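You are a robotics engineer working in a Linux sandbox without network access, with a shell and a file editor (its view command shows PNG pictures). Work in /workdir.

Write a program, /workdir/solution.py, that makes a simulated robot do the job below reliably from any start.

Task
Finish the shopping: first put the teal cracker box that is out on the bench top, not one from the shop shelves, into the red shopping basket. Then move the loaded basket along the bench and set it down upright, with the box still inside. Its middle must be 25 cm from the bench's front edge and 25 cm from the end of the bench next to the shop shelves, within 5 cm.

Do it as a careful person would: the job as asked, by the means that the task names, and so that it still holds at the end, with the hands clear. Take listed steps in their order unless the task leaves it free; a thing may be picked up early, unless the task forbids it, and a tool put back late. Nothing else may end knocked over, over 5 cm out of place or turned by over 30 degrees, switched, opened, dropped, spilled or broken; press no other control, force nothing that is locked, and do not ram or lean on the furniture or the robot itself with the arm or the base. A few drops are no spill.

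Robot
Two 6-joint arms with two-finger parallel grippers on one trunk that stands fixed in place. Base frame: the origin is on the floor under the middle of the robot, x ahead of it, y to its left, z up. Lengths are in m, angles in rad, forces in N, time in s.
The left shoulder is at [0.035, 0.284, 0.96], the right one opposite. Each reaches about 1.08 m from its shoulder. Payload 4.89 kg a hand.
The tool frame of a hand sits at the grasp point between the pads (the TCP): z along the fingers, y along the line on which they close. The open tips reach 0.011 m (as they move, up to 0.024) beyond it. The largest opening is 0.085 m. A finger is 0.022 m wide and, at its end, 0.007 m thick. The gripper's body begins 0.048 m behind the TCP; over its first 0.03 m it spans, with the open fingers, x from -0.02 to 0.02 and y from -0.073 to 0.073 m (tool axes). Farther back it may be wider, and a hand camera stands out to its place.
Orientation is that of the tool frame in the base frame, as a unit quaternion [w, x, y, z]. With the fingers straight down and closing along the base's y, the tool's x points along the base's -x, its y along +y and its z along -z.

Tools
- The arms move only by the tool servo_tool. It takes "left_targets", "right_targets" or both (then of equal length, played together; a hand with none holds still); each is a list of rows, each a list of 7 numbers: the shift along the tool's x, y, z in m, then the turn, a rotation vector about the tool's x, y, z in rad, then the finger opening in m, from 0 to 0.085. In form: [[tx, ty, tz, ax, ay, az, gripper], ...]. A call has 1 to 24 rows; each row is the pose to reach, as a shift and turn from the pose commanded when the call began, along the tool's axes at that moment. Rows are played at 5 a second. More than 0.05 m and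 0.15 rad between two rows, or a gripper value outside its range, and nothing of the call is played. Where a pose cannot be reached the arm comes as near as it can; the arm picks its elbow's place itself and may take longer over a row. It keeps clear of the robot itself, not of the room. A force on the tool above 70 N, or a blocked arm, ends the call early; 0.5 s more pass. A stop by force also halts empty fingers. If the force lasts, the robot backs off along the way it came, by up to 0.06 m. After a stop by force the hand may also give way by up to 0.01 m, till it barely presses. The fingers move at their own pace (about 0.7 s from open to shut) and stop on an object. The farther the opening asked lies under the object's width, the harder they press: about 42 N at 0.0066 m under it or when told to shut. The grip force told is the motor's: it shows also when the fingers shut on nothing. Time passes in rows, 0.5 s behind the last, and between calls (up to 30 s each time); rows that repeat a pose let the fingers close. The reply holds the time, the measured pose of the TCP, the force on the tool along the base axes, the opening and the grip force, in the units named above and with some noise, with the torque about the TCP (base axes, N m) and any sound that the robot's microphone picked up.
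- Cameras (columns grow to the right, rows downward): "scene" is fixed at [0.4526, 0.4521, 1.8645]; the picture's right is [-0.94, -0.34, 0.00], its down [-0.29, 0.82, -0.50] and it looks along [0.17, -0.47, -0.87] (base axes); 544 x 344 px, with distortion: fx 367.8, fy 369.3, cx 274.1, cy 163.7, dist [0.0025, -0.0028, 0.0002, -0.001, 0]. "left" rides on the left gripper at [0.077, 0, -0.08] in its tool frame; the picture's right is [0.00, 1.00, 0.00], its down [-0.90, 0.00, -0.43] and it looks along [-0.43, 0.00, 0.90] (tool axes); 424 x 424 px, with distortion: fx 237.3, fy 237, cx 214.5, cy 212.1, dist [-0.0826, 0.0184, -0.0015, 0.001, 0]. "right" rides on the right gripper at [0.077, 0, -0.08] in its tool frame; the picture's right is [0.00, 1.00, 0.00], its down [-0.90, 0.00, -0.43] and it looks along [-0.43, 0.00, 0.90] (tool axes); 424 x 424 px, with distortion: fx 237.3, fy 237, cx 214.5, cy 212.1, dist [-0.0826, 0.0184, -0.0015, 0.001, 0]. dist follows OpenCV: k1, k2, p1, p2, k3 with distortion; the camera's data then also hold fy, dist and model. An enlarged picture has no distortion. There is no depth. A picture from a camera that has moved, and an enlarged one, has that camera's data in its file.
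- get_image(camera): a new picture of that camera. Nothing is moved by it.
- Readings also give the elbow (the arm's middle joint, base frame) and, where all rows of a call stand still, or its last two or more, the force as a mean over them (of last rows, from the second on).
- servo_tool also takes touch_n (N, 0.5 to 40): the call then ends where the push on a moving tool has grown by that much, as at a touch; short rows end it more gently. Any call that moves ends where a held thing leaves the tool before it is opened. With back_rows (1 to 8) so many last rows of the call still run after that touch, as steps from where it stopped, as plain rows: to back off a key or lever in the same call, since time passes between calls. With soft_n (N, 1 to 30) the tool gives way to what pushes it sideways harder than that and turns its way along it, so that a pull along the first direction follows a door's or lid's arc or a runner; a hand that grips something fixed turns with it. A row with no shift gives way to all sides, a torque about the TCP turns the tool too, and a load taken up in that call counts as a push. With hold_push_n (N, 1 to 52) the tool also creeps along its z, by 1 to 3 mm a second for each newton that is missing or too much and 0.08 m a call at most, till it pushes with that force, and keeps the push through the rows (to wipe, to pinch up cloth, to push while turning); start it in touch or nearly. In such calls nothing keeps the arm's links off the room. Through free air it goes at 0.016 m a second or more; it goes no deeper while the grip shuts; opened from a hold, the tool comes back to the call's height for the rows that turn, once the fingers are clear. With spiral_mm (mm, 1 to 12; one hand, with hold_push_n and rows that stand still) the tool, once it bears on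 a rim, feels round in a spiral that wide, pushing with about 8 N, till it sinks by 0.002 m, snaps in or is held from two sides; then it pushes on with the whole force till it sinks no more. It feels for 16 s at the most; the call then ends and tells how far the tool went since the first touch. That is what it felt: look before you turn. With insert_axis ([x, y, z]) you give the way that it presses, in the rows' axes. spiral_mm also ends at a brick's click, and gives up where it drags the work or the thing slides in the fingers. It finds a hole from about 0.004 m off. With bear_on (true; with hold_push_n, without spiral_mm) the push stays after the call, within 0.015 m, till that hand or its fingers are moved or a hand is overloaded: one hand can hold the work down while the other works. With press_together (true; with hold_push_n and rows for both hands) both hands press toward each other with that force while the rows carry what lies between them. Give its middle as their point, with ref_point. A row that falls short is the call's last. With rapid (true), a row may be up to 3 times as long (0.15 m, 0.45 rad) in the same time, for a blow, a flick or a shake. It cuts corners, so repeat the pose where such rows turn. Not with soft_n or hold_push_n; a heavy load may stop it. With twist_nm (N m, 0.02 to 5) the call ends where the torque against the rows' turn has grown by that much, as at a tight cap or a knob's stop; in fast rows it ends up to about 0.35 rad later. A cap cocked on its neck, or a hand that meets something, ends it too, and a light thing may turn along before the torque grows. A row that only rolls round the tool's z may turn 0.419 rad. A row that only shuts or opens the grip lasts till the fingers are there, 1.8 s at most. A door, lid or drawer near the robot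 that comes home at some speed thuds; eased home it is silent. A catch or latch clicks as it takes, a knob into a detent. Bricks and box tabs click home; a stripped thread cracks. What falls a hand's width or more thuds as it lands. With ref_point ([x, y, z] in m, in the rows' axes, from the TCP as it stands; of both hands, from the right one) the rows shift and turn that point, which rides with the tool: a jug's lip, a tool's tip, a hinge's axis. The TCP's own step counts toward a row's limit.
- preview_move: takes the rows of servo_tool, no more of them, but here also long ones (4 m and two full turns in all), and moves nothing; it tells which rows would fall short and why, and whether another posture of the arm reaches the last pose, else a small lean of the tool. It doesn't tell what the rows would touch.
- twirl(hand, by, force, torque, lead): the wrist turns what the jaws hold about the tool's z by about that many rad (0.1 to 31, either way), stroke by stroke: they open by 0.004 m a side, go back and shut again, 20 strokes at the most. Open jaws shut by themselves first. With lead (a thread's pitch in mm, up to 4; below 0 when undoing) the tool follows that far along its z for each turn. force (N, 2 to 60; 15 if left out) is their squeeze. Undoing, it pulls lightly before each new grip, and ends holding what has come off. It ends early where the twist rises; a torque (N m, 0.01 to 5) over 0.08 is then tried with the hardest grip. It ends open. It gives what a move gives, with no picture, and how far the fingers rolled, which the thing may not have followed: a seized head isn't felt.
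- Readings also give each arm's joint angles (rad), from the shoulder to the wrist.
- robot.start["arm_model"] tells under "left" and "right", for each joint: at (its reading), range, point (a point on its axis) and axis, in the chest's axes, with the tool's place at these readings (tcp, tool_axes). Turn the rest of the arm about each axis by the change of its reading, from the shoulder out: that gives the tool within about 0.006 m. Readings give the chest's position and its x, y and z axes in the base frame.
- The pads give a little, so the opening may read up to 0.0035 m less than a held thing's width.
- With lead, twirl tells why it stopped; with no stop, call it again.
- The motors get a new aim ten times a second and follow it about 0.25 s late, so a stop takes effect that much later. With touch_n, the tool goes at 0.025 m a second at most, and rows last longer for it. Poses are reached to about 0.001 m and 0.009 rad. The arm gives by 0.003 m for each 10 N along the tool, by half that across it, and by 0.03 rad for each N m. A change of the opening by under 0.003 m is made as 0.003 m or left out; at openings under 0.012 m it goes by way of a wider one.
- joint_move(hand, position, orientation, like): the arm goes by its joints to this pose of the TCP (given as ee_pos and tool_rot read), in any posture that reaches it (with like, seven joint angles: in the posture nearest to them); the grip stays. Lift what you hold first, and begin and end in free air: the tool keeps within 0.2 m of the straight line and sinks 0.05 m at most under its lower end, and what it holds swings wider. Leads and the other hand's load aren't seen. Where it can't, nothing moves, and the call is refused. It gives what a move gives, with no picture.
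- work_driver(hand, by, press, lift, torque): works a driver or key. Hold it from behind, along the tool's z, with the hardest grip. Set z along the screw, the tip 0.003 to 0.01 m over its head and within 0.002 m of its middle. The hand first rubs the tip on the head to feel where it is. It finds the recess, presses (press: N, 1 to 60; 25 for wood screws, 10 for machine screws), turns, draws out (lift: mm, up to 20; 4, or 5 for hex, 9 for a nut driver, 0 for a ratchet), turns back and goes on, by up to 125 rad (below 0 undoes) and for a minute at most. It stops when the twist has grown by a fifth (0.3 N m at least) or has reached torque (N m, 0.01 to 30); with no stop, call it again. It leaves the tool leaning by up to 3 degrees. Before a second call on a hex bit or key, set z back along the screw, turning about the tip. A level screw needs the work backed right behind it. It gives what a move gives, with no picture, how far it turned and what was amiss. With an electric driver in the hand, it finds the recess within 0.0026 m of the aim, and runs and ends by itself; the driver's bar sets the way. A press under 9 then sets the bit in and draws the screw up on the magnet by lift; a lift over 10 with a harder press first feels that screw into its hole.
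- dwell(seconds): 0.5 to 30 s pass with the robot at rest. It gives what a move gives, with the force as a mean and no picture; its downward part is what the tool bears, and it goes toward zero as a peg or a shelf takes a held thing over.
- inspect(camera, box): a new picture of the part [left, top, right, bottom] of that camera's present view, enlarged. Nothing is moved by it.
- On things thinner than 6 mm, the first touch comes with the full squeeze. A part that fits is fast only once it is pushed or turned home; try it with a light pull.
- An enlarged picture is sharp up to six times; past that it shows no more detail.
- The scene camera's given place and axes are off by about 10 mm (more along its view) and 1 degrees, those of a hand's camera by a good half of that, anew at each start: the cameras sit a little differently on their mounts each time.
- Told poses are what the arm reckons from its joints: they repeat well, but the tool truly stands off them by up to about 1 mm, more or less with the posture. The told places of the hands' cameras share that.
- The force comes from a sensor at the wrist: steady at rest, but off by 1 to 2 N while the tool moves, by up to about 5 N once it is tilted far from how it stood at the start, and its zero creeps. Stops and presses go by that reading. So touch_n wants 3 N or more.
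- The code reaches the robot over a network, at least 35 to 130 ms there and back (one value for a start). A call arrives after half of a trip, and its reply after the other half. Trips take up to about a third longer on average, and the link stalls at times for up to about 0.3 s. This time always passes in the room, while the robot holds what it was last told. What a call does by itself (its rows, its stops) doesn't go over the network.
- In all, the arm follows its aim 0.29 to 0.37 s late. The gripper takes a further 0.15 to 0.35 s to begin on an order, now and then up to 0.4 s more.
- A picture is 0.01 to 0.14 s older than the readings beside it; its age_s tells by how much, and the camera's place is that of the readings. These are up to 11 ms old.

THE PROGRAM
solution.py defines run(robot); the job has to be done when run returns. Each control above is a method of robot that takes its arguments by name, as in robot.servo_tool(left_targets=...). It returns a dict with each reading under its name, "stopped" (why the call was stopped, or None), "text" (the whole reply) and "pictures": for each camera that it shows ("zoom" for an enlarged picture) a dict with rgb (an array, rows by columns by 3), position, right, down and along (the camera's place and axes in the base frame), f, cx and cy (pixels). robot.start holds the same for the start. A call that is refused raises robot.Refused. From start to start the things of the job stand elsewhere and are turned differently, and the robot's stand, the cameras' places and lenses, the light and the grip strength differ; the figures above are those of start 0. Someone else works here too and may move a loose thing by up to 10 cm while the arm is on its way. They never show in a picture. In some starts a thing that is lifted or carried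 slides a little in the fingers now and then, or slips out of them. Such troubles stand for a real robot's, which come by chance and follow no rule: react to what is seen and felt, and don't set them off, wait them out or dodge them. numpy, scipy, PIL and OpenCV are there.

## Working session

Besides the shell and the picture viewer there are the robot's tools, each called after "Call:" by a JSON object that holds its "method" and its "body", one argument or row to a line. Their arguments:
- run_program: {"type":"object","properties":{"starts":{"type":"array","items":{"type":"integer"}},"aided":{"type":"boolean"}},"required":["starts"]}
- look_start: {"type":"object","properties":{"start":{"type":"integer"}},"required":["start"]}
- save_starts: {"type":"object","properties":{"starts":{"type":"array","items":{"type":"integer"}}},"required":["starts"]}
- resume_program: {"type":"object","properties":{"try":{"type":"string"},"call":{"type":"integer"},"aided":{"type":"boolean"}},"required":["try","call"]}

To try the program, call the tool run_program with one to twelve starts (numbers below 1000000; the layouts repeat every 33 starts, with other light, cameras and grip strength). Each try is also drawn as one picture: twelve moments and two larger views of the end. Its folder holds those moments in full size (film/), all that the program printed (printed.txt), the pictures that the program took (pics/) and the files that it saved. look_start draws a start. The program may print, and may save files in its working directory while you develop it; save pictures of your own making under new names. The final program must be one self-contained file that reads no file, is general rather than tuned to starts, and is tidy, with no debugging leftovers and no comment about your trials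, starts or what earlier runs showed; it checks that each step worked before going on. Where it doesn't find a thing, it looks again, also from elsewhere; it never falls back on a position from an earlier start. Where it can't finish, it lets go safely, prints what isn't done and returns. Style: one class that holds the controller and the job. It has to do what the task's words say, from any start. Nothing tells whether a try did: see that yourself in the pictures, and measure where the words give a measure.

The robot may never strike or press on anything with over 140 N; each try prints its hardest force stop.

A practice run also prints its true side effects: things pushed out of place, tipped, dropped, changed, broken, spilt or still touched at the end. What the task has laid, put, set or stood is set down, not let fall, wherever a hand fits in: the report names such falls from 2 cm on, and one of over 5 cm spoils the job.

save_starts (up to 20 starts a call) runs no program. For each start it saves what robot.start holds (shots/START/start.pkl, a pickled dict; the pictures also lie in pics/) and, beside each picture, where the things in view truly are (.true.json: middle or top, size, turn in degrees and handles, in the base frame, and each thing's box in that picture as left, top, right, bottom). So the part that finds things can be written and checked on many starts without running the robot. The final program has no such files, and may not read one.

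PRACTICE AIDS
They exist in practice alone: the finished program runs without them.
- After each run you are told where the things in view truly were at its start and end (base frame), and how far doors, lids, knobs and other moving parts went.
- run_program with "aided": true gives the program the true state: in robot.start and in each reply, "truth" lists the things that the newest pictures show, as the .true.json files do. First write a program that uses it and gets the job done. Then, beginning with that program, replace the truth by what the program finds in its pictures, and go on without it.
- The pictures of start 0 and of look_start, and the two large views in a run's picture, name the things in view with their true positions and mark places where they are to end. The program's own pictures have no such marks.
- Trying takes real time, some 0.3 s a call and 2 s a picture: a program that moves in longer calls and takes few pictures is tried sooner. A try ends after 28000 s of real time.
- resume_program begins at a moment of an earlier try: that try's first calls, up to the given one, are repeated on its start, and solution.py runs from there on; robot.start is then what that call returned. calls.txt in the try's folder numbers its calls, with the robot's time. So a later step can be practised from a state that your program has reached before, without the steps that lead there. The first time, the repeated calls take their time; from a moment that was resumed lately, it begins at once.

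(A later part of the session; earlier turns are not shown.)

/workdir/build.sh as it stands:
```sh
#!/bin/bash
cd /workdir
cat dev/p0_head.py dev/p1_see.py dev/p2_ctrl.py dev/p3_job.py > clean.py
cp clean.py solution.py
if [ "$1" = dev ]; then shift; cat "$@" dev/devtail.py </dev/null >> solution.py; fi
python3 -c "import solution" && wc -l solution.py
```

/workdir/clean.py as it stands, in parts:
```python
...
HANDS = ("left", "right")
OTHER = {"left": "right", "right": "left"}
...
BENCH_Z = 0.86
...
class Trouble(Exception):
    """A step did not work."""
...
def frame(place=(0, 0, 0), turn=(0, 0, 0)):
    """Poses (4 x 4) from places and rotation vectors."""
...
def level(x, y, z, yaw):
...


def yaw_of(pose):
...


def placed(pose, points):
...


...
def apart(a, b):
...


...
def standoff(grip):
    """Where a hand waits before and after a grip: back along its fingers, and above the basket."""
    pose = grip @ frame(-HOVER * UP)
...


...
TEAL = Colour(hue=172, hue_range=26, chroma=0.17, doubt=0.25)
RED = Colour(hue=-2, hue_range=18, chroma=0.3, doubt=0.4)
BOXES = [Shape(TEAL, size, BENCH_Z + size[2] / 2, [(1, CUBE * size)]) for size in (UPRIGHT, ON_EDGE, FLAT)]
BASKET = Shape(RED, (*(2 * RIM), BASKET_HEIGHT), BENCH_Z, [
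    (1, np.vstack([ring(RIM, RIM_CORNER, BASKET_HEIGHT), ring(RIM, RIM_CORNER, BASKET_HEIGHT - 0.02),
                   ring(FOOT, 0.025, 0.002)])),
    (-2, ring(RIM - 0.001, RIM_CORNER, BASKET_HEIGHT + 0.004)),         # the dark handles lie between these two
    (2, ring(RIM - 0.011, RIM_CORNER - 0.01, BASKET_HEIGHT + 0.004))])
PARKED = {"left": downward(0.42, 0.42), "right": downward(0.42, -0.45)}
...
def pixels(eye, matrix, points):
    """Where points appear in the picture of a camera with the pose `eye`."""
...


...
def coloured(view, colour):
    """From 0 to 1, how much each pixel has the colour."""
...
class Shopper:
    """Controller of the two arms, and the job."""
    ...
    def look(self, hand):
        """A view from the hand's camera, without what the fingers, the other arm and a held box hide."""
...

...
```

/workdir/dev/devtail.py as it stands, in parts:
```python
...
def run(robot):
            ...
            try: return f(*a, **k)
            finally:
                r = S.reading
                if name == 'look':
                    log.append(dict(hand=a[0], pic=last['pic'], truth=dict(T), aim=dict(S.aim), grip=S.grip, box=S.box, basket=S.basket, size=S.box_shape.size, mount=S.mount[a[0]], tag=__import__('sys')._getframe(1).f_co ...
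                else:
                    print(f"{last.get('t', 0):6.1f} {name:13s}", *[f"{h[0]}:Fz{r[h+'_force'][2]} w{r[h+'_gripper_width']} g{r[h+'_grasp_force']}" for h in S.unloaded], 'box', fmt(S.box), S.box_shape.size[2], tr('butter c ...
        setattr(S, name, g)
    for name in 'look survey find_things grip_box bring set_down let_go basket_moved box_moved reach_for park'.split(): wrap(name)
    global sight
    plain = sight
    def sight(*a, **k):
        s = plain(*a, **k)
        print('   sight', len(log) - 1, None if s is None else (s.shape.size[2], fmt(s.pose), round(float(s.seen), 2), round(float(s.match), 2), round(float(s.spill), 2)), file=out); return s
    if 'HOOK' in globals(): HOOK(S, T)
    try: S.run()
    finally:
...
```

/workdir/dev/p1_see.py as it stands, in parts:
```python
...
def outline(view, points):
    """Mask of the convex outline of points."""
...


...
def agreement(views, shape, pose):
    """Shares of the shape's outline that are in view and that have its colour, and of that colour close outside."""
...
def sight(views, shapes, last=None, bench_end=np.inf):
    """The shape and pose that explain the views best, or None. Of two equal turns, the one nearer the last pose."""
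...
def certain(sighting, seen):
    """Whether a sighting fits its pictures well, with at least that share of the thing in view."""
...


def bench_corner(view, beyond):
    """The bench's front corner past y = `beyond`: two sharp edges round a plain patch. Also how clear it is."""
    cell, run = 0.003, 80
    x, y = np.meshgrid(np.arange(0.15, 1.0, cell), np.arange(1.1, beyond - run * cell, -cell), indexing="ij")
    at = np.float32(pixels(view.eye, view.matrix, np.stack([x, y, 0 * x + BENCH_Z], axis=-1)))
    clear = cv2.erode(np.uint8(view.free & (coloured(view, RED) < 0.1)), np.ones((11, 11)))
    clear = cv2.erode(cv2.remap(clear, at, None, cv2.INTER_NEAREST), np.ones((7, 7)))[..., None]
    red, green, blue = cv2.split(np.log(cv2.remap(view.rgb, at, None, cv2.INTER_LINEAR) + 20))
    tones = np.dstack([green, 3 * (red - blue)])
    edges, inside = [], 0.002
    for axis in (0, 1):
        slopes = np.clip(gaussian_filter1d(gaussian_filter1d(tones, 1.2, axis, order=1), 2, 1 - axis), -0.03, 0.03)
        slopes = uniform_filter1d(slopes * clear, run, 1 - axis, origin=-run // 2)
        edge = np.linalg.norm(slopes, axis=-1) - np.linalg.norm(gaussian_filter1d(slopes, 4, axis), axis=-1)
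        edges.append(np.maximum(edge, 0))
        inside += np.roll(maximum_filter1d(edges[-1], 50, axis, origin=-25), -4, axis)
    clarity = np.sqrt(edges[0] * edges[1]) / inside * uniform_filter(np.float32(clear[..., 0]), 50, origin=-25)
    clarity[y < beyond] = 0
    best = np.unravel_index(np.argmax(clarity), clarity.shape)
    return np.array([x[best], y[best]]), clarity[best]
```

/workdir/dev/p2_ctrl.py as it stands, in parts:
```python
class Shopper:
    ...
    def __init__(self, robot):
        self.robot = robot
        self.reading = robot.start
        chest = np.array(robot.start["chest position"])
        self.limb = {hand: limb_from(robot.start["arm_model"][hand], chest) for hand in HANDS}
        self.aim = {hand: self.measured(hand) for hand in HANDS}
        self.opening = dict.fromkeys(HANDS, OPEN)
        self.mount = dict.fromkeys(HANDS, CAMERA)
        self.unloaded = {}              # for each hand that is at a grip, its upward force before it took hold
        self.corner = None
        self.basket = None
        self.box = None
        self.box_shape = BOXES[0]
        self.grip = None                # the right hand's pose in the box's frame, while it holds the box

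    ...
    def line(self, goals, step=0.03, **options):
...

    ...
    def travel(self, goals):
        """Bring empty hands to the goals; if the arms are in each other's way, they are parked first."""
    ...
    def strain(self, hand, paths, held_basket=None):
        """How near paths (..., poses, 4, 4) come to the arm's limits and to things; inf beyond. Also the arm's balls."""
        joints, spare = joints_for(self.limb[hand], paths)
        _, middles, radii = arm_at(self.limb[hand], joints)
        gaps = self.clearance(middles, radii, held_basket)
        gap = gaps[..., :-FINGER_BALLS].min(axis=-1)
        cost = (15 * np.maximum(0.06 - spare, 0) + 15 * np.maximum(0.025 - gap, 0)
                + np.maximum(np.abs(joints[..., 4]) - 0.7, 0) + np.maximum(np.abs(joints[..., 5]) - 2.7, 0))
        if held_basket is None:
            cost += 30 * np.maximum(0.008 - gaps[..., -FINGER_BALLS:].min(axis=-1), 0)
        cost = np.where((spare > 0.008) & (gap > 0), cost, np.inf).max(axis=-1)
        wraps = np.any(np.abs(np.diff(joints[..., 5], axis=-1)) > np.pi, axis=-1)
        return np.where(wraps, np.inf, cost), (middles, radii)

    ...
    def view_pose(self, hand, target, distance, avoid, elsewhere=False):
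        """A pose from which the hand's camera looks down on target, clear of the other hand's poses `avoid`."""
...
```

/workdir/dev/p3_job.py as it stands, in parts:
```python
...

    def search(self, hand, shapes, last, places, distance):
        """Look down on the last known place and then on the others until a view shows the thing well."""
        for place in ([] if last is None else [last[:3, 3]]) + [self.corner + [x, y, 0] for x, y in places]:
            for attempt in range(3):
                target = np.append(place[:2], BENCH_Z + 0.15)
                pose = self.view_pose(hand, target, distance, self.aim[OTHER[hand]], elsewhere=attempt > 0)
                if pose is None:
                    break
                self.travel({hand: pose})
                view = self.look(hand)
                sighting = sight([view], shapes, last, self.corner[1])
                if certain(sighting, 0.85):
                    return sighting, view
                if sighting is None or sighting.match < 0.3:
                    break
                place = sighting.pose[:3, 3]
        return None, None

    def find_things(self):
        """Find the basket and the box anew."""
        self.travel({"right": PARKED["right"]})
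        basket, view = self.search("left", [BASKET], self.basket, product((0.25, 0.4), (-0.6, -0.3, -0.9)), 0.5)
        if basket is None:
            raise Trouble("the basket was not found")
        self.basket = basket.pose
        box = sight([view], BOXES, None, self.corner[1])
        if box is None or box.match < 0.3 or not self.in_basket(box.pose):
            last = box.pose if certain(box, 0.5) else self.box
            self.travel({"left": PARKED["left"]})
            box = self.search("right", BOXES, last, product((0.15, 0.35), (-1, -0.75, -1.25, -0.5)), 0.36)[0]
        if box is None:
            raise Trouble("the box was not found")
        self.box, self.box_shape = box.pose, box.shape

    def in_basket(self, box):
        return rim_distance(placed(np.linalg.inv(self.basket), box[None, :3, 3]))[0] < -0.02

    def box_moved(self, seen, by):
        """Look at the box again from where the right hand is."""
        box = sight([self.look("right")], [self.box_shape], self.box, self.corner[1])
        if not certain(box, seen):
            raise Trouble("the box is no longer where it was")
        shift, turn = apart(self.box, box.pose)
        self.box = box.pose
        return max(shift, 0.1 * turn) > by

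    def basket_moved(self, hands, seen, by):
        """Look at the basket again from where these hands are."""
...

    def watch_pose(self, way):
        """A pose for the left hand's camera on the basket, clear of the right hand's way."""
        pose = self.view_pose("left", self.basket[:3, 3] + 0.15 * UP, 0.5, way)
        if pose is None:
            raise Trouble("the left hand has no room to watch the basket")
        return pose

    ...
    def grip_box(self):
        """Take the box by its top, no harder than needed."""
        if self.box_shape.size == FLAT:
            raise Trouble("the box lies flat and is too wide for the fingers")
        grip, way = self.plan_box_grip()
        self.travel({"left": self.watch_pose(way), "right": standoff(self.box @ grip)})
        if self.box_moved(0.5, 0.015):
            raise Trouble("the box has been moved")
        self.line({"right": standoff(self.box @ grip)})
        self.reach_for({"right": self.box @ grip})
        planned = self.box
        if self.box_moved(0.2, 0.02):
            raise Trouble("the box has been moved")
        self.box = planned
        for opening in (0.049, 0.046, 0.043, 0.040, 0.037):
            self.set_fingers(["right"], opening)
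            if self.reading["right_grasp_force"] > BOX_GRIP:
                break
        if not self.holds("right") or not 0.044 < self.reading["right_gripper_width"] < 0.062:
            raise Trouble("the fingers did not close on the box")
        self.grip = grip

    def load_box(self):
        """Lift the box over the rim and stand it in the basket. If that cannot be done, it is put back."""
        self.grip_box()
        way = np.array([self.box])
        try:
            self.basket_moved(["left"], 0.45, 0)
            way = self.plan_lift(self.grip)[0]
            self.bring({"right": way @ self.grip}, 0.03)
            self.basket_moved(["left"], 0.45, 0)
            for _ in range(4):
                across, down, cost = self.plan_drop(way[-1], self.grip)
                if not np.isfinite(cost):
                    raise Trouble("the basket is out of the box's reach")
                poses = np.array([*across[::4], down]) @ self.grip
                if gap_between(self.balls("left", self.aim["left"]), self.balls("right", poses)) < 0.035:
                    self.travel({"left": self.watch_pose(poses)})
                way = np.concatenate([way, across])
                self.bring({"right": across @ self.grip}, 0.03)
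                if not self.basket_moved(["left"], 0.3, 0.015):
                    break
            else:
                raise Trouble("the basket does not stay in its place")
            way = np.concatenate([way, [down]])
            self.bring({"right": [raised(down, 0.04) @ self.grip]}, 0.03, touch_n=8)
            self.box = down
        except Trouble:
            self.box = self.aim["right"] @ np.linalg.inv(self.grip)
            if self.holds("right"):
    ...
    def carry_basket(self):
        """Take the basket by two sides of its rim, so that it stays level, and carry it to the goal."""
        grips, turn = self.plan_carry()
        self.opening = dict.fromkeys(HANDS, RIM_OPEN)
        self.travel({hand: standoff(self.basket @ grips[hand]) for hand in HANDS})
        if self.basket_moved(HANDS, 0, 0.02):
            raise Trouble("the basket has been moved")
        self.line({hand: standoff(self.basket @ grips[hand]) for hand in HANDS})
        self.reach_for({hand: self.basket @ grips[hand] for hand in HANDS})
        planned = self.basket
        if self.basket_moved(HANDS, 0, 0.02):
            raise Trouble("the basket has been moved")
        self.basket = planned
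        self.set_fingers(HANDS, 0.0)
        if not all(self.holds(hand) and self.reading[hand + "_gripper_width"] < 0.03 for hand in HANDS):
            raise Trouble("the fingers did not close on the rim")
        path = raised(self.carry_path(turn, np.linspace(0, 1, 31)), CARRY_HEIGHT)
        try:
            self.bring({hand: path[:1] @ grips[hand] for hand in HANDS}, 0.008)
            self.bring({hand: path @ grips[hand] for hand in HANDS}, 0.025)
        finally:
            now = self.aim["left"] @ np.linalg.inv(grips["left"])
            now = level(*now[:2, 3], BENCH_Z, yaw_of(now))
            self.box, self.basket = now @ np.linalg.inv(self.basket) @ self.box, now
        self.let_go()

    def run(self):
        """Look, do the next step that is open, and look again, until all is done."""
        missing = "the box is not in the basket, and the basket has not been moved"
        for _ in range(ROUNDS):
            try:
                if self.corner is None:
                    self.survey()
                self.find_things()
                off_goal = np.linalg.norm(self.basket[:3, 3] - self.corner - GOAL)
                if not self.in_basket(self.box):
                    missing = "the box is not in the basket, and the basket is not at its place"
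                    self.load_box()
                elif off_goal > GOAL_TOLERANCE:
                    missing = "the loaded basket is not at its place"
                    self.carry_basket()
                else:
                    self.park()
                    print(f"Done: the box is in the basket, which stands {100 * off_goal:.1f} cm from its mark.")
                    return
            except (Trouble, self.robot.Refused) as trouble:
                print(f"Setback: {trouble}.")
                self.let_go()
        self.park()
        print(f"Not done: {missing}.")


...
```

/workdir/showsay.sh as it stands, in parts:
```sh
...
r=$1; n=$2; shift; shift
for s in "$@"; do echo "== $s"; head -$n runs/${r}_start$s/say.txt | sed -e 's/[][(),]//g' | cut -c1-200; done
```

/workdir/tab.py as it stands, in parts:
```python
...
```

```bash
cd /workdir && cat mont.py && cat > dl.py <<'EOF'
import pickle,glob,os,sys,time
exec(open('/workdir/clean.py').read())
from mont import mont
from tab import truth as shot_truth
BX,BS='butter cracker box','shopping basket'
def load(run,s): return pickle.load(open(f'/workdir/runs/{run:03d}_start{s}/log.pkl','rb'))
def runs(*rs):
    for r in rs:
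        for d in sorted(glob.glob(f'/workdir/runs/{r:03d}_start*'),key=lambda d:int(d.split('start')[1])):
            if os.path.exists(d+'/log.pkl'): yield r,int(d.split('start')[1])
def tpose(t):
    return level(t['centre'][0], t['centre'][1], t['centre'][2] if 'box' in t['name'] else BENCH_Z, np.radians(t['yaw']))
class Rb:
    def get_image(self,camera): return {'pictures':{camera:self.pic}}
def shopper(L,e):
    r=Rb(); r.start=L['start']; r.pic=e['pic']; S=Shopper(r)
    S.aim=dict(e['aim']); S.grip=e['grip']; S.box=e['box']; S.basket=e['basket']; S.mount[e['hand']]=e['mount']; S.reading=e['reading']; S.corner=L['corner']
    S.box_shape=[b for b in BOXES if b.size==e['size']][0]
    return S
def getview(L,i):
    e=L['log'][i]; return shopper(L,e).look(e['hand'])
def err(p,t):
    d=(p[:2,3]-t[:2,3])*1e3; a=(np.degrees(yaw_of(p)-yaw_of(t))+90)%180-90
    return np.array([*d,a])
def draw(v,items=()):
    im=np.clip(v.rgb,0,255).astype(np.uint8).copy(); im[~v.free]//=2
    for thing,pose,col in items:
        for w,pts in thing.parts:
            cv2.polylines(im,[cv2.convexHull(np.int32(np.clip(pixels(v.eye,v.matrix,placed(pose,pts)),-8000,8000)*16))],True,col,1,cv2.LINE_AA,4)
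    return im
def cmask(v,c): return np.uint8(255*np.dstack([coloured(v,c)]*3))
def save(ims,cols,name='view/m.png'):
    h,w=ims[0].shape[:2]; rows=-(-len(ims)//cols); out=np.zeros((rows*h,cols*w,3),np.uint8)
    for k,im in enumerate(ims): out[k//cols*h:k//cols*h+h,k%cols*w:k%cols*w+w]=im
    cv2.imwrite('/workdir/'+name,out[...,::-1])
EOF
cat > t1.py <<'EOF'
from dl import *
ims=[]
for s,i,c in ((29,4,TEAL),(29,6,TEAL),(30,4,TEAL),(31,13,TEAL),(31,16,RED),(31,17,RED)):
    L=load(12,s); v=getview(L,i); T=L['log'][i]['truth']
    ims+= [draw(v,[(BOXES[0],tpose(T[BX]),(255,255,0)),(BASKET,tpose(T[BS]),(0,255,0))]),cmask(v,c)]
save(ims,4)
EOF
python3 t1.py
```

```text
import sys,pickle,numpy as np,cv2
def mont(ims,cols,out,labels=None):
    h=max(i.shape[0] for i in ims);w=max(i.shape[1] for i in ims)
    rows=(len(ims)+cols-1)//cols
    M=np.zeros((rows*h,cols*w,3),np.uint8)
    for n,i in enumerate(ims):
        i=np.ascontiguousarray(i).copy()
        if labels: cv2.putText(i,str(labels[n]),(4,18),0,0.6,(255,255,0),2)
        M[n//cols*h:n//cols*h+i.shape[0],n%cols*w:n%cols*w+i.shape[1]]=i
    cv2.imwrite(out,M[...,::-1])
if __name__=='__main__':
    cam=sys.argv[1];a,b=int(sys.argv[2]),int(sys.argv[3]);cols=int(sys.argv[4])
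    mont([pickle.load(open(f'shots/{s}/start.pkl','rb'))['pictures'][cam]['rgb'] for s in range(a,b)],cols,f'view/{cam}_{a}.png',list(range(a,b)))
```

View /workdir/view/m.png

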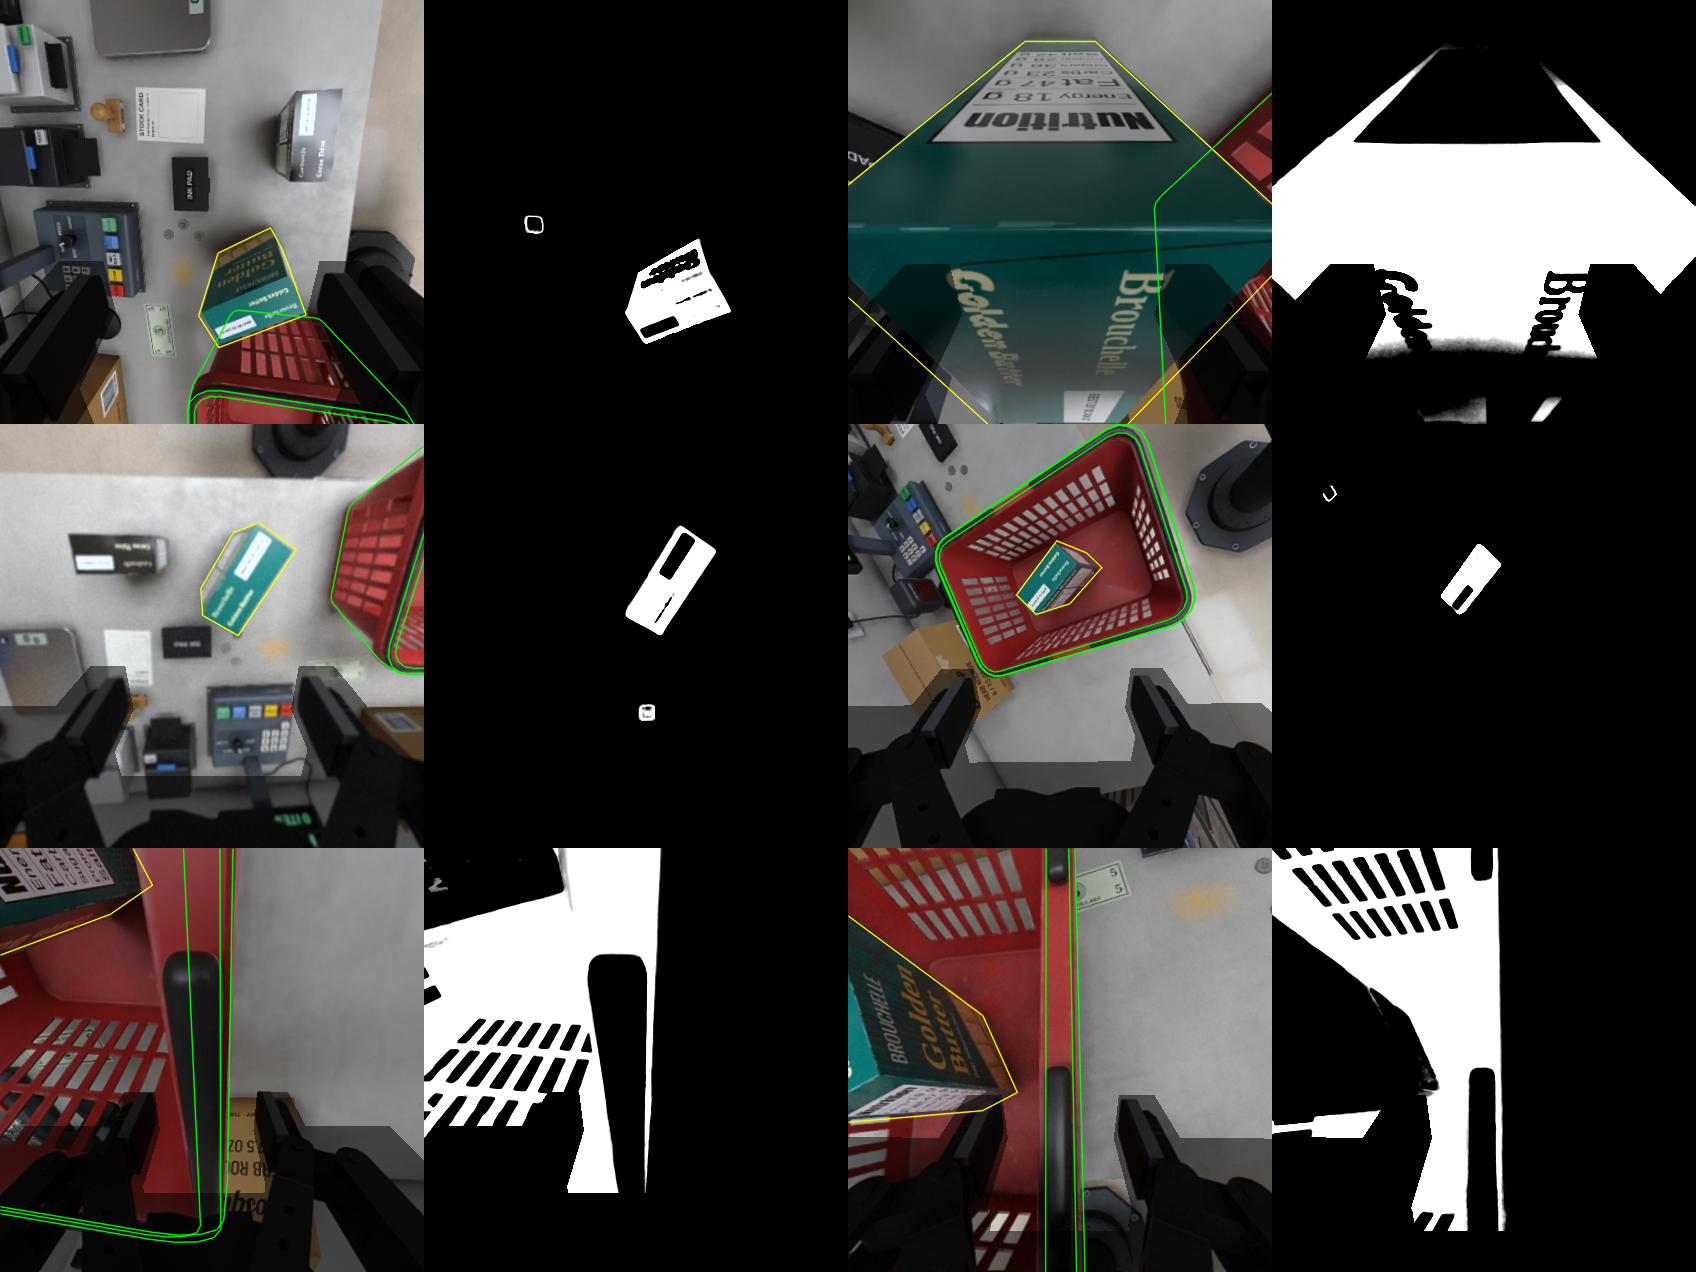

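```bash
cd /workdir && for s in 6 9 10; do echo "== $s"; grep -v "^ *sight" runs/010_start$s/say.txt | cut -c1-170 | head -14; done; for s in 9 10; do grep -E "grip_box|bring" runs/012_start$s/say.txt | sed -e 's/[][(),]//g' | cut -c1-150 | head -3; done
```

```text
== 6
   2.8 survey     stop=  r:F[0.5, 0.1, -0.1] M[0.0, 0.06, -0.01] w0.0853 g0.1 e[0.001 0.002] rel [-0.037  0.043  0.364] box ([0.567, -0.287, 0.966], 91.0, 0) bas ([0.627,
  11.5 hover      stop=  r:F[-0.6, 0.2, 0.6] M[-0.04, -0.06, -0.03] w0.0853 g0.0 e[0.001 0.005] rel [-0.021 -0.     0.171] box ([0.567, -0.287, 0.966], 91.0, 0) bas ([0.6
  16.0 down       stop=  r:F[-0.3, 0.1, -0.1] M[-0.01, -0.04, -0.01] w0.0853 g0.0 e[0.001 0.005] rel [-0.022 -0.     0.081] box ([0.567, -0.287, 0.966], 91.0, 0) bas ([0.
  18.7 closed49   stop=  r:F[-0.8, -0.3, 0.5] M[0.03, 0.02, -0.02] w0.052 g10.8 e[0.    0.005] rel [-0.022  0.     0.081] box ([0.567, -0.287, 0.966], 91.0, 0) bas ([0.62
  21.1 closed46   stop=  r:F[-0.7, 0.0, 0.1] M[0.0, -0.03, -0.01] w0.0512 g15.3 e[0.    0.005] rel [-0.022  0.001  0.081] box ([0.567, -0.287, 0.966], 91.0, 0) bas ([0.62
  22.4 closed43   stop=  r:F[-0.6, -0.1, 0.3] M[-0.03, -0.01, 0.01] w0.0504 g20.6 e[0.    0.005] rel [-0.022  0.001  0.082] box ([0.567, -0.287, 0.966], 91.0, 0) bas ([0.
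  25.8 lifted     stop=stopped in row 14 (right hand): the held thing left the tool; the commanded pose is now the measured one {'heard': 'thud'} r:F[-0.5, 0.5, 0.1] M[-0
  27.9 after      stop=  r:F[-0.3, 0.4, 0.1] M[-0.06, -0.01, -0.03] w0.0429 g0.0 e[0.    0.003] rel [-0.093  0.001  0.346] box ([0.568, -0.286, 0.966], 91.0, 0) bas ([0.6
  27.9 after      stop=  r:F[-0.3, 0.4, 0.1] M[-0.06, -0.01, -0.03] w0.0429 g0.0 e[0.    0.003] rel [-0.093  0.001  0.346] box ([0.568, -0.286, 0.966], 91.0, 0) bas ([0.6
== 9
   2.9 survey     stop=  r:F[0.0, -0.1, -0.4] M[0.03, 0.03, -0.01] w0.0853 g0.2 e[0.001 0.002] rel [-0.119  0.047  0.364] box ([0.648, -0.283, 0.966], 10.0, 0) bas ([0.72
  15.0 hover      stop=  r:F[0.8, -1.8, 0.1] M[0.2, 0.1, 0.15] w0.0853 g0.0 e[0.001 0.005] rel [-0.071  0.     0.161] box ([0.648, -0.283, 0.966], 10.0, 0) bas ([0.724, 0
  19.5 down       stop=  r:F[0.2, -2.3, 0.0] M[0.24, 0.03, 0.22] w0.0853 g0.0 e[0.001 0.003] rel [-0.07  -0.     0.071] box ([0.648, -0.283, 0.966], 10.0, 0) bas ([0.724,
  22.1 closed49   stop=  r:F[0.5, -2.1, -0.4] M[0.24, 0.01, 0.19] w0.0515 g13.5 e[0.001 0.004] rel [-0.071 -0.     0.071] box ([0.648, -0.283, 0.966], 10.0, 0) bas ([0.72
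  23.7 closed46   stop=  r:F[0.7, -2.1, 0.0] M[0.21, 0.07, 0.2] w0.0505 g22.5 e[0.001 0.004] rel [-0.071 -0.     0.072] box ([0.648, -0.283, 0.966], 10.0, 0) bas ([0.724,
  26.1 lifted     stop=stopped in row 10 (right hand): the held thing left the tool; the commanded pose is now the measured one {'heard': 'thud'} r:F[0.9, -2.1, 0.1] M[0.
  28.4 after      stop=  r:F[0.6, -2.1, -0.4] M[0.25, 0.04, 0.17] w0.0465 g0.1 e[0.    0.003] rel [-0.211 -0.001  0.208] box ([0.646, -0.283, 0.966], 10.0, 0) bas ([0.724
  28.4 after      stop=  r:F[0.6, -2.1, -0.4] M[0.25, 0.04, 0.17] w0.0465 g0.1 e[0.    0.003] rel [-0.211 -0.001  0.208] box ([0.646, -0.283, 0.966], 10.0, 0) bas ([0.724
== 10
   2.5 survey     stop=  r:F[-0.7, 0.6, -0.5] M[-0.1, -0.1, 0.01] w0.0853 g0.0 e[0.    0.005] rel [-0.053 -0.008  0.364] box ([0.585, -0.338, 0.966], 99.0, 0) bas ([0.667
  11.6 hover      stop=  r:F[-1.8, 1.0, 0.7] M[-0.12, -0.24, -0.08] w0.0853 g0.1 e[0.001 0.004] rel [-0.037  0.     0.17 ] box ([0.585, -0.338, 0.966], 99.0, 0) bas ([0.6
  16.1 down       stop=  r:F[-1.5, 1.0, 0.2] M[-0.09, -0.2, -0.05] w0.0853 g0.0 e[0.001 0.005] rel [-0.038  0.     0.08 ] box ([0.585, -0.338, 0.966], 99.0, 0) bas ([0.66
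  18.2 closed49   stop=  r:F[-0.7, 0.1, 1.7] M[-0.04, -0.28, -0.09] w0.0521 g11.1 e[0.    0.005] rel [-0.037 -0.001  0.081] box ([0.584, -0.338, 0.966], 99.0, 0) bas ([0.
  19.9 closed46   stop=  r:F[-1.2, 1.4, 3.1] M[-0.17, -0.32, -0.09] w0.0508 g18.4 e[0.    0.005] rel [-0.038 -0.001  0.081] box ([0.584, -0.338, 0.966], 99.0, 0) bas ([0.
  22.4 lifted     stop=stopped in row 8 (right hand): the held thing left the tool; the commanded pose is now the measured one  r:F[-1.4, 0.7, -1.4] M[0.04, -0.16, -0.09]
  24.6 after      stop=  r:F[-1.6, 0.8, -1.1] M[-0.01, -0.19, -0.09] w0.046 g0.0 e[0.    0.003] rel [-0.099 -0.     0.212] box ([0.584, -0.338, 0.966], 99.0, 0) bas ([0.6
  24.6 after      stop=  r:F[-1.6, 0.8, -1.1] M[-0.01, -0.19, -0.09] w0.046 g0.0 e[0.    0.003] rel [-0.099 -0.     0.212] box ([0.584, -0.338, 0.966], 99.0, 0) bas ([0.6
  52.9 grip_box      r:Fz1.8 w0.05 g20.9 box 0.648 -0.283 0.966 10 0.212 0.648 -0.283 0.966 10.0 0 bas 0.727 0.208 0.86 75 0.724 0.203 0.975 -105.0 0
  56.9 bring         r:Fz-4.2 w0.05 g20.4 box 0.648 -0.283 0.966 10 0.212 0.649 -0.283 1.24 10.0 0 bas 0.731 0.204 0.86 75 0.724 0.203 0.975 -105.0 0
  62.5 bring         r:Fz-3.7 w0.05 g20.6 box 0.648 -0.283 0.966 10 0.212 0.647 0.129 1.24 70.0 0 bas 0.731 0.204 0.86 75 0.724 0.203 0.975 -105.0 0
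  36.1 grip_box      r:Fz0.1 w0.0508 g18.7 box 0.585 -0.34 0.966 99 0.212 0.584 -0.338 0.966 99.0 0 bas 0.667 0.05 0.86 91 0.667 0.05 0.975 90.0 0
  40.1 bring         r:Fz-4.9 w0.0508 g17.8 box 0.585 -0.34 0.966 99 0.212 0.584 -0.339 1.241 99.0 0 bas 0.667 0.05 0.86 91 0.667 0.05 0.975 90.0 0
  45.0 bring         r:Fz-5.2 w0.0508 g17.6 box 0.585 -0.34 0.966 99 0.212 0.634 0.004 1.235 54.0 0 bas 0.668 0.05 0.86 91 0.667 0.05 0.975 90.0 0
```

```bash
cd /workdir && python3 - <<'EOF'
import re
p='dev/p1_see.py'; s=open(p).read()
s=s.replace('''def bench_corner(view, beyond):''','''def in_place(views, shape, pose, slack):
    """Whether close views show the shape's colour within its outline at this pose, and next to none outside."""
    points = shape.parts[0][1]
    wider = placed(pose, points + slack * np.sign(points) * [1, 1, 0])
    colours = [coloured(view, shape.colour) for view in views]
    inside = sum(np.sum(colour * outline(view, wider)) for view, colour in zip(views, colours))
    return inside > 0.97 * np.sum(colours) and agreement(views, shape, pose)[1] > 0.25


def bench_corner(view, beyond):''')
open(p,'w').write(s)
EOF
./build.sh dev; cat > t2.py <<'EOF'
from dl import *
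def stats(views, shape, pose, slack):
    points = shape.parts[0][1]
    wider = placed(pose, points + slack * np.sign(points) * [1, 1, 0])
    colours = [coloured(view, shape.colour) for view in views]
    inside = sum(np.sum(colour * outline(view, wider)) for view, colour in zip(views, colours))
    return 1-inside/np.sum(colours), agreement(views, shape, pose)[1]
for r,s in runs(11,12):
    L=load(r,s); log=L['log']; o=f'{s:3d} '
    bi=[i for i,e in enumerate(log) if e['tag']=='box_moved'][:2]
    if s==30: bi=[i for i,e in enumerate(log) if e['tag']=='box_moved'][1:3]
    i=bi[1]; v=[getview(L,i)]; P=log[i]['box']
    o+='box %.3f %.2f'%stats(v,BOXES[0],P,0.008)+' |'
    for d in ((.02,0),(-.02,0),(.04,0),(-.04,0),(0,.015)): o+=' %.2f'%stats(v,BOXES[0],P@frame([*d,0]),0.008)[0]
    ri=[i for i,e in enumerate(log) if e['tag']=='basket_moved' and e['hand']=='right'][:2]
    for i in ri:
        v=[getview(L,i-1),getview(L,i)]; P=log[ri[0]]['basket']
        o+=' || %.3f %.2f |'%stats(v,BASKET,P,0.015)
        for d in ((.04,0),(-.04,0),(0,.04),(0,-.04)): o+=' %.2f'%stats(v,BASKET,P@frame([*d,0]),0.015)[0]
    print(o)
EOF
python3 t2.py
```

```text
991 solution.py
  0 box 0.000 0.72 | 0.08 0.00 0.23 0.00 0.14 || 0.000 0.58 | 0.07 0.05 0.01 0.01 || 0.000 0.52 | 0.05 0.03 0.00 0.00
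  6 box 0.000 0.70 | 0.00 0.15 0.00 0.26 0.18 || 0.006 0.58 | 0.03 0.05 0.04 0.11 || 0.000 0.57 | 0.03 0.00 0.06 0.06
 25 box 0.000 0.68 | 0.08 0.00 0.23 0.00 0.17 || 0.034 0.55 | 0.10 0.08 0.09 0.08 || 0.050 0.49 | 0.13 0.08 0.13 0.12
  9 box 0.009 0.74 | 0.01 0.09 0.01 0.25 0.18 || 0.000 0.64 | 0.06 0.02 0.05 0.03 || 0.000 0.58 | 0.07 0.02 0.06 0.00
 10 box 0.000 0.71 | 0.00 0.13 0.00 0.24 0.17 || 0.005 0.61 | 0.05 0.06 0.04 0.03 || 0.000 0.54 | 0.05 0.05 0.00 0.00
 26 box 0.000 0.65 | 0.00 0.08 0.02 0.29 0.06 || 0.011 0.56 | 0.06 0.04 0.04 0.12 || 0.000 0.61 | 0.04 0.00 0.08 0.14
 27 box 0.000 0.65 | 0.00 0.14 0.00 0.43 0.07 || 0.002 0.59 | 0.05 0.07 0.02 0.06 || 0.000 0.48 | 0.12 0.12 0.00 0.10
 28 box 0.000 0.69 | 0.11 0.00 0.29 0.00 0.09 || 0.005 0.64 | 0.05 0.04 0.11 0.01 || 0.007 0.64 | 0.06 0.04 0.12 0.01
 29 box 0.000 0.64 | 0.00 0.13 0.05 0.41 0.04
 30 box 0.000 0.63 | 0.08 0.00 0.26 0.00 0.11 || 0.003 0.53 | 0.08 0.03 0.04 0.09 || 0.000 0.40 | 0.05 0.01 0.00 0.06
 31 box 0.000 0.65 | 0.07 0.00 0.28 0.00 0.07 || 0.000 0.56 | 0.02 0.02 0.10 0.05 || 0.000 0.56 | 0.00 0.02 0.10 0.04
 32 box 0.000 0.64 | 0.15 0.00 0.35 0.00 0.16 || 0.003 0.51 | 0.06 0.03 0.04 0.06 || 0.001 0.53 | 0.07 0.05 0.00 0.06
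 33 box 0.000 0.74 | 0.00 0.08 0.00 0.24 0.16 || 0.000 0.58 | 0.06 0.03 0.01 0.01 || 0.000 0.53 | 0.04 0.03 0.00 0.00
 34 box 0.000 0.72 | 0.05 0.00 0.33 0.00 0.08 || 0.011 0.59 | 0.07 0.04 0.06 0.04 || 0.000 0.59 | 0.04 0.08 0.05 0.00
 35 box 0.000 0.83 | 0.00 0.16 0.00 0.41 0.13 || 0.012 0.58 | 0.04 0.11 0.06 0.01 || 0.006 0.61 | 0.04 0.08 0.06 0.01
```

```bash
cd /workdir && cat > t1.py <<'EOF'
from dl import *
ims=[]
for r,s in ((11,25),(12,35)):
    L=load(r,s); log=L['log']
    ri=[i for i,e in enumerate(log) if e['tag']=='basket_moved' and e['hand']=='right'][:2]
    for i in ((ri[0]-1,ri[0],ri[1]-1,ri[1]) if s==25 else (ri[0]-1,ri[0])):
        v=getview(L,i); T=log[i]['truth']
        ims+= [draw(v,[(BASKET,tpose(T[BS]),(0,255,0))]),cmask(v,RED)]
save(ims,4)
EOF
python3 t1.py
```

```text
(no output)
```

View /workdir/view/m.png

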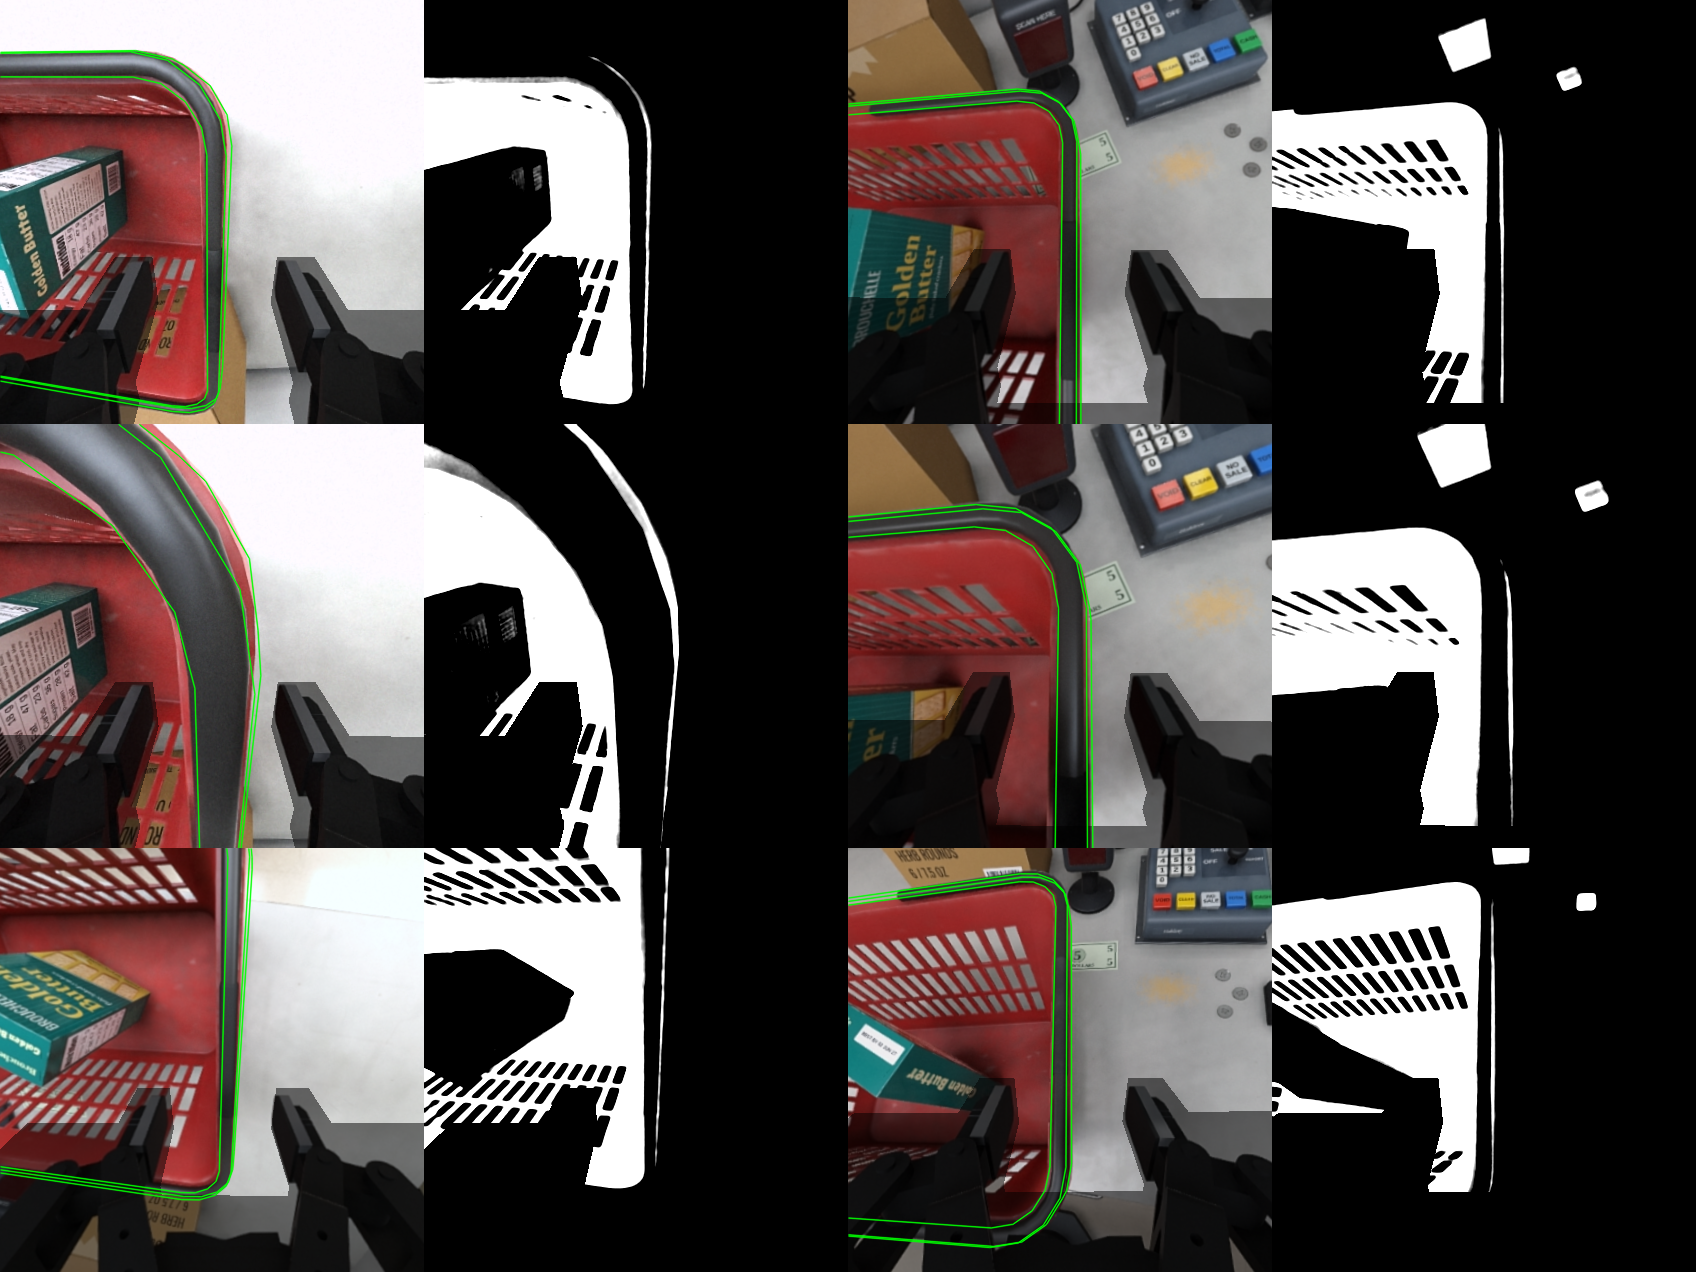

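```bash
cd /workdir && python3 - <<'EOF'
p='dev/p1_see.py'; s=open(p).read()
a=s.index('def in_place'); b=s.index('def bench_corner')
s=s[:a]+'''def in_place(views, shape, pose, slack):
    """Whether close views show the shape's colour at this pose, and its main patch stays within the outline."""
    points = shape.parts[0][1]
    wider = placed(pose, points + slack * np.sign(points) * [1, 1, 0])
    for view in views:
        _, labels = cv2.connectedComponents(np.uint8(coloured(view, shape.colour) > 0.5))
        areas = np.bincount(labels.ravel(), minlength=2)[1:]
        if np.sum(outline(view, wider)[labels == 1 + np.argmax(areas)]) <= 0.97 * areas.max():
            return False
    return agreement(views, shape, pose)[1] > 0.25


'''+s[b:]
open(p,'w').write(s)

p='dev/p3_job.py'; s=open(p).read()
a=s.index('    def search('); b=s.index('    def in_basket')
s=s[:a]+'''    def search(self, hand, shapes, last, places, distance):
        """Look down on the last known place and then on the others, until two views from apart agree on the thing."""
        for place in ([] if last is None else [last[:3, 3]]) + [self.corner + [x, y, 0] for x, y in places]:
            views = []
            for _ in range(4):
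                target = np.append(place[:2], BENCH_Z + 0.15)
                pose = self.view_pose(hand, target, distance, self.aim[OTHER[hand]], elsewhere=bool(views))
                if pose is None:
                    break
                self.travel({hand: pose})
                views = views[-1:] + [self.look(hand)]
                sighting = sight(views, shapes, last, self.corner[1])
                if len(views) == 2 and certain(sighting, 0.85):
                    return sighting, views
                if sighting is None:
                    break
                place = sighting.pose[:3, 3]
        return None, None

    def find_things(self):
        """Find the basket and the box anew."""
        self.travel({"right": PARKED["right"]})
        basket, views = self.search("left", [BASKET], self.basket, product((0.25, 0.4), (-0.6, -0.3, -0.9)), 0.5)
        if basket is None:
            raise Trouble("the basket was not found")
        self.basket = basket.pose
        box = sight(views, BOXES, None, self.corner[1])
        if box is None or box.match < 0.3 or not self.in_basket(box.pose):
            last = box.pose if certain(box, 0.7) else self.box
            self.travel({"left": PARKED["left"]})
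            box = self.search("right", BOXES, last, product((0.15, 0.35), (-1, -0.75, -1.25, -0.5)), 0.36)[0]
        if box is None:
            raise Trouble("the box was not found")
        self.box, self.box_shape = box.pose, box.shape

'''+s[b:]
a=s.index('    def box_moved('); b=s.index('    def watch_pose')
s=s[:a]+'''    def look_again(self, hand, shape, pose, seen):
        """The pose of a thing as the hand's camera shows it now, and how far that is from where it was."""
        sighting = sight([self.look(hand)], [shape], pose, self.corner[1])
        if not certain(sighting, seen):
            raise Trouble("a thing is no longer where it was")
        shift, turn = apart(pose, sighting.pose)
        return sighting.pose, max(shift, turn * shape.size[0] / 2)

    def confirm(self, hands, shape, pose, slack):
        if not in_place([self.look(hand) for hand in hands], shape, pose, slack):
            raise Trouble("a thing was moved while the hands came near")

'''+s[b:]
s=s.replace('''        if self.box_moved(0.5, 0.015):
            raise Trouble("the box has been moved")
''','''        self.box, moved = self.look_again("right", self.box_shape, self.box, 0.5)
        if moved > 0.015:
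            raise Trouble("the box has been moved")
''')
s=s.replace('''        planned = self.box
        if self.box_moved(0.2, 0.02):
            raise Trouble("the box has been moved")
        self.box = planned
''','''        self.confirm(["right"], self.box_shape, self.box, 0.008)
''')
s=s.replace('''            self.basket_moved(["left"], 0.45, 0)
''','''            self.basket = self.look_again("left", BASKET, self.basket, 0.45)[0]
''')
s=s.replace('''                if not self.basket_moved(["left"], 0.3, 0.015):
''','''                self.basket, moved = self.look_again("left", BASKET, self.basket, 0.3)
                if moved < 0.015:
''')
s=s.replace('''        if self.basket_moved(HANDS, 0, 0.02):
            raise Trouble("the basket has been moved")
        self.line({hand: standoff(self.basket @ grips[hand]) for hand in HANDS})
''','''        self.confirm(HANDS, BASKET, self.basket, 0.012)
''')
s=s.replace('''        planned = self.basket
        if self.basket_moved(HANDS, 0, 0.02):
            raise Trouble("the basket has been moved")
        self.basket = planned
''','''        self.confirm(HANDS, BASKET, self.basket, 0.012)
''')
s=s.replace('''                print(f"Setback: {trouble}.")
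''','''                print(f"Setback: {trouble}.")
                self.variety = min(self.variety + 0.1, 0.4)
''')
open(p,'w').write(s)

p='dev/p2_ctrl.py'; s=open(p).read()
s=s.replace('''        self.corner = None
''','''        self.variety = 0                # after setbacks, views and grips other than the best get their turn
        self.random = np.random.default_rng(0)
        self.corner = None
''',1)
s=s.replace('''        return np.where(wraps, np.inf, cost), (middles, radii)''','''        return np.where(wraps, np.inf, cost + self.variety * self.random.random(cost.shape)), (middles, radii)''')
open(p,'w').write(s)
p='dev/devtail.py'; s=open(p).read()
s=s.replace("basket_moved box_moved","look_again confirm")
open(p,'w').write(s)
EOF
./build.sh dev; cat > t2.py <<'EOF'
from dl import *
def stats(views, shape, pose, slack):
    points = shape.parts[0][1]
    wider = placed(pose, points + slack * np.sign(points) * [1, 1, 0]); o=[]
    for view in views:
        _, labels = cv2.connectedComponents(np.uint8(coloured(view, shape.colour) > 0.5))
        areas = np.bincount(labels.ravel(), minlength=2)[1:]
        o.append(1-np.sum(outline(view, wider)[labels == 1 + np.argmax(areas)])/areas.max())
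    return max(o), agreement(views, shape, pose)[1]
for r,s in runs(11,12):
    L=load(r,s); log=L['log']; o=f'{s:3d} '
    bi=[i for i,e in enumerate(log) if e['tag']=='box_moved'][:2]
    if s==30: bi=[i for i,e in enumerate(log) if e['tag']=='box_moved'][1:3]
    i=bi[1]; v=[getview(L,i)]; P=log[i]['box']
    o+='box %.3f %.2f'%stats(v,BOXES[0],P,0.008)+' |'
    for d in ((.02,0),(-.02,0),(.04,0),(-.04,0),(0,.015)): o+=' %.2f'%stats(v,BOXES[0],P@frame([*d,0]),0.008)[0]
    ri=[i for i,e in enumerate(log) if e['tag']=='basket_moved' and e['hand']=='right'][:2]
    for i in ri:
        v=[getview(L,i-1),getview(L,i)]; P=log[ri[0]]['basket']
        o+=' || %.3f %.2f |'%stats(v,BASKET,P,0.012)
        for d in ((.04,0),(-.04,0),(0,.04),(0,-.04)): o+=' %.2f'%stats(v,BASKET,P@frame([*d,0]),0.012)[0]
    print(o)
EOF
python3 t2.py
```

```text
984 solution.py
  0 box 0.000 0.72 | 0.08 0.00 0.23 0.00 0.14 || 0.000 0.58 | 0.14 0.09 0.02 0.02 || 0.000 0.52 | 0.10 0.06 0.00 0.00
  6 box 0.000 0.70 | 0.00 0.15 0.00 0.25 0.18 || 0.027 0.58 | 0.17 0.07 0.19 0.20 || 0.000 0.57 | 0.10 0.00 0.14 0.05
 25 box 0.000 0.68 | 0.08 0.00 0.23 0.00 0.17 || 0.000 0.55 | 0.15 0.10 0.13 0.18 || 0.000 0.49 | 0.15 0.01 0.19 0.28
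  9 box 0.000 0.74 | 0.00 0.09 0.00 0.24 0.17 || 0.000 0.64 | 0.09 0.06 0.12 0.06 || 0.000 0.58 | 0.11 0.00 0.20 0.00
 10 box 0.000 0.71 | 0.00 0.13 0.00 0.23 0.17 || 0.000 0.61 | 0.07 0.14 0.07 0.07 || 0.000 0.54 | 0.09 0.15 0.00 0.00
 26 box 0.000 0.65 | 0.00 0.08 0.00 0.31 0.06 || 0.000 0.56 | 0.00 0.06 0.06 0.19 || 0.000 0.61 | 0.13 0.00 0.20 0.27
 27 box 0.000 0.65 | 0.00 0.14 0.00 0.44 0.07 || 0.000 0.59 | 0.06 0.13 0.02 0.10 || 0.000 0.48 | 0.69 0.20 0.00 0.56
 28 box 0.000 0.69 | 0.11 0.00 0.29 0.00 0.09 || 0.000 0.64 | 0.11 0.10 0.18 0.02 || 0.000 0.64 | 0.11 0.11 0.28 0.00
 29 box 0.000 0.64 | 0.00 0.14 0.05 0.42 0.04
 30 box 0.000 0.63 | 0.08 0.00 0.26 0.00 0.11 || 0.000 0.53 | 0.15 0.03 0.07 0.17 || 0.000 0.40 | 0.02 0.03 0.00 0.16
 31 box 0.000 0.65 | 0.08 0.00 0.30 0.00 0.06 || 0.000 0.56 | 0.04 0.04 0.20 0.12 || 0.000 0.56 | 0.00 0.04 0.20 0.11
 32 box 0.000 0.64 | 0.15 0.00 0.35 0.00 0.16 || 0.000 0.51 | 0.20 0.03 0.07 0.00 || 0.000 0.53 | 0.19 0.11 0.00 0.16
 33 box 0.000 0.74 | 0.00 0.08 0.00 0.24 0.16 || 0.000 0.58 | 0.11 0.06 0.02 0.03 || 0.000 0.53 | 0.08 0.01 0.00 0.00
 34 box 0.000 0.72 | 0.05 0.00 0.32 0.00 0.08 || 0.000 0.59 | 0.13 0.11 0.24 0.06 || 0.000 0.59 | 0.05 0.14 0.12 0.00
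 35 box 0.000 0.83 | 0.00 0.15 0.00 0.40 0.13 || 0.000 0.58 | 0.07 0.19 0.12 0.00 || 0.000 0.61 | 0.08 0.18 0.11 0.00
```

```bash
cd /workdir && sed -i 's/<= 0.97 \* areas.max()/<= 0.95 * areas.max()/' dev/p1_see.py && ./build.sh dev
```

```text
984 solution.py
```

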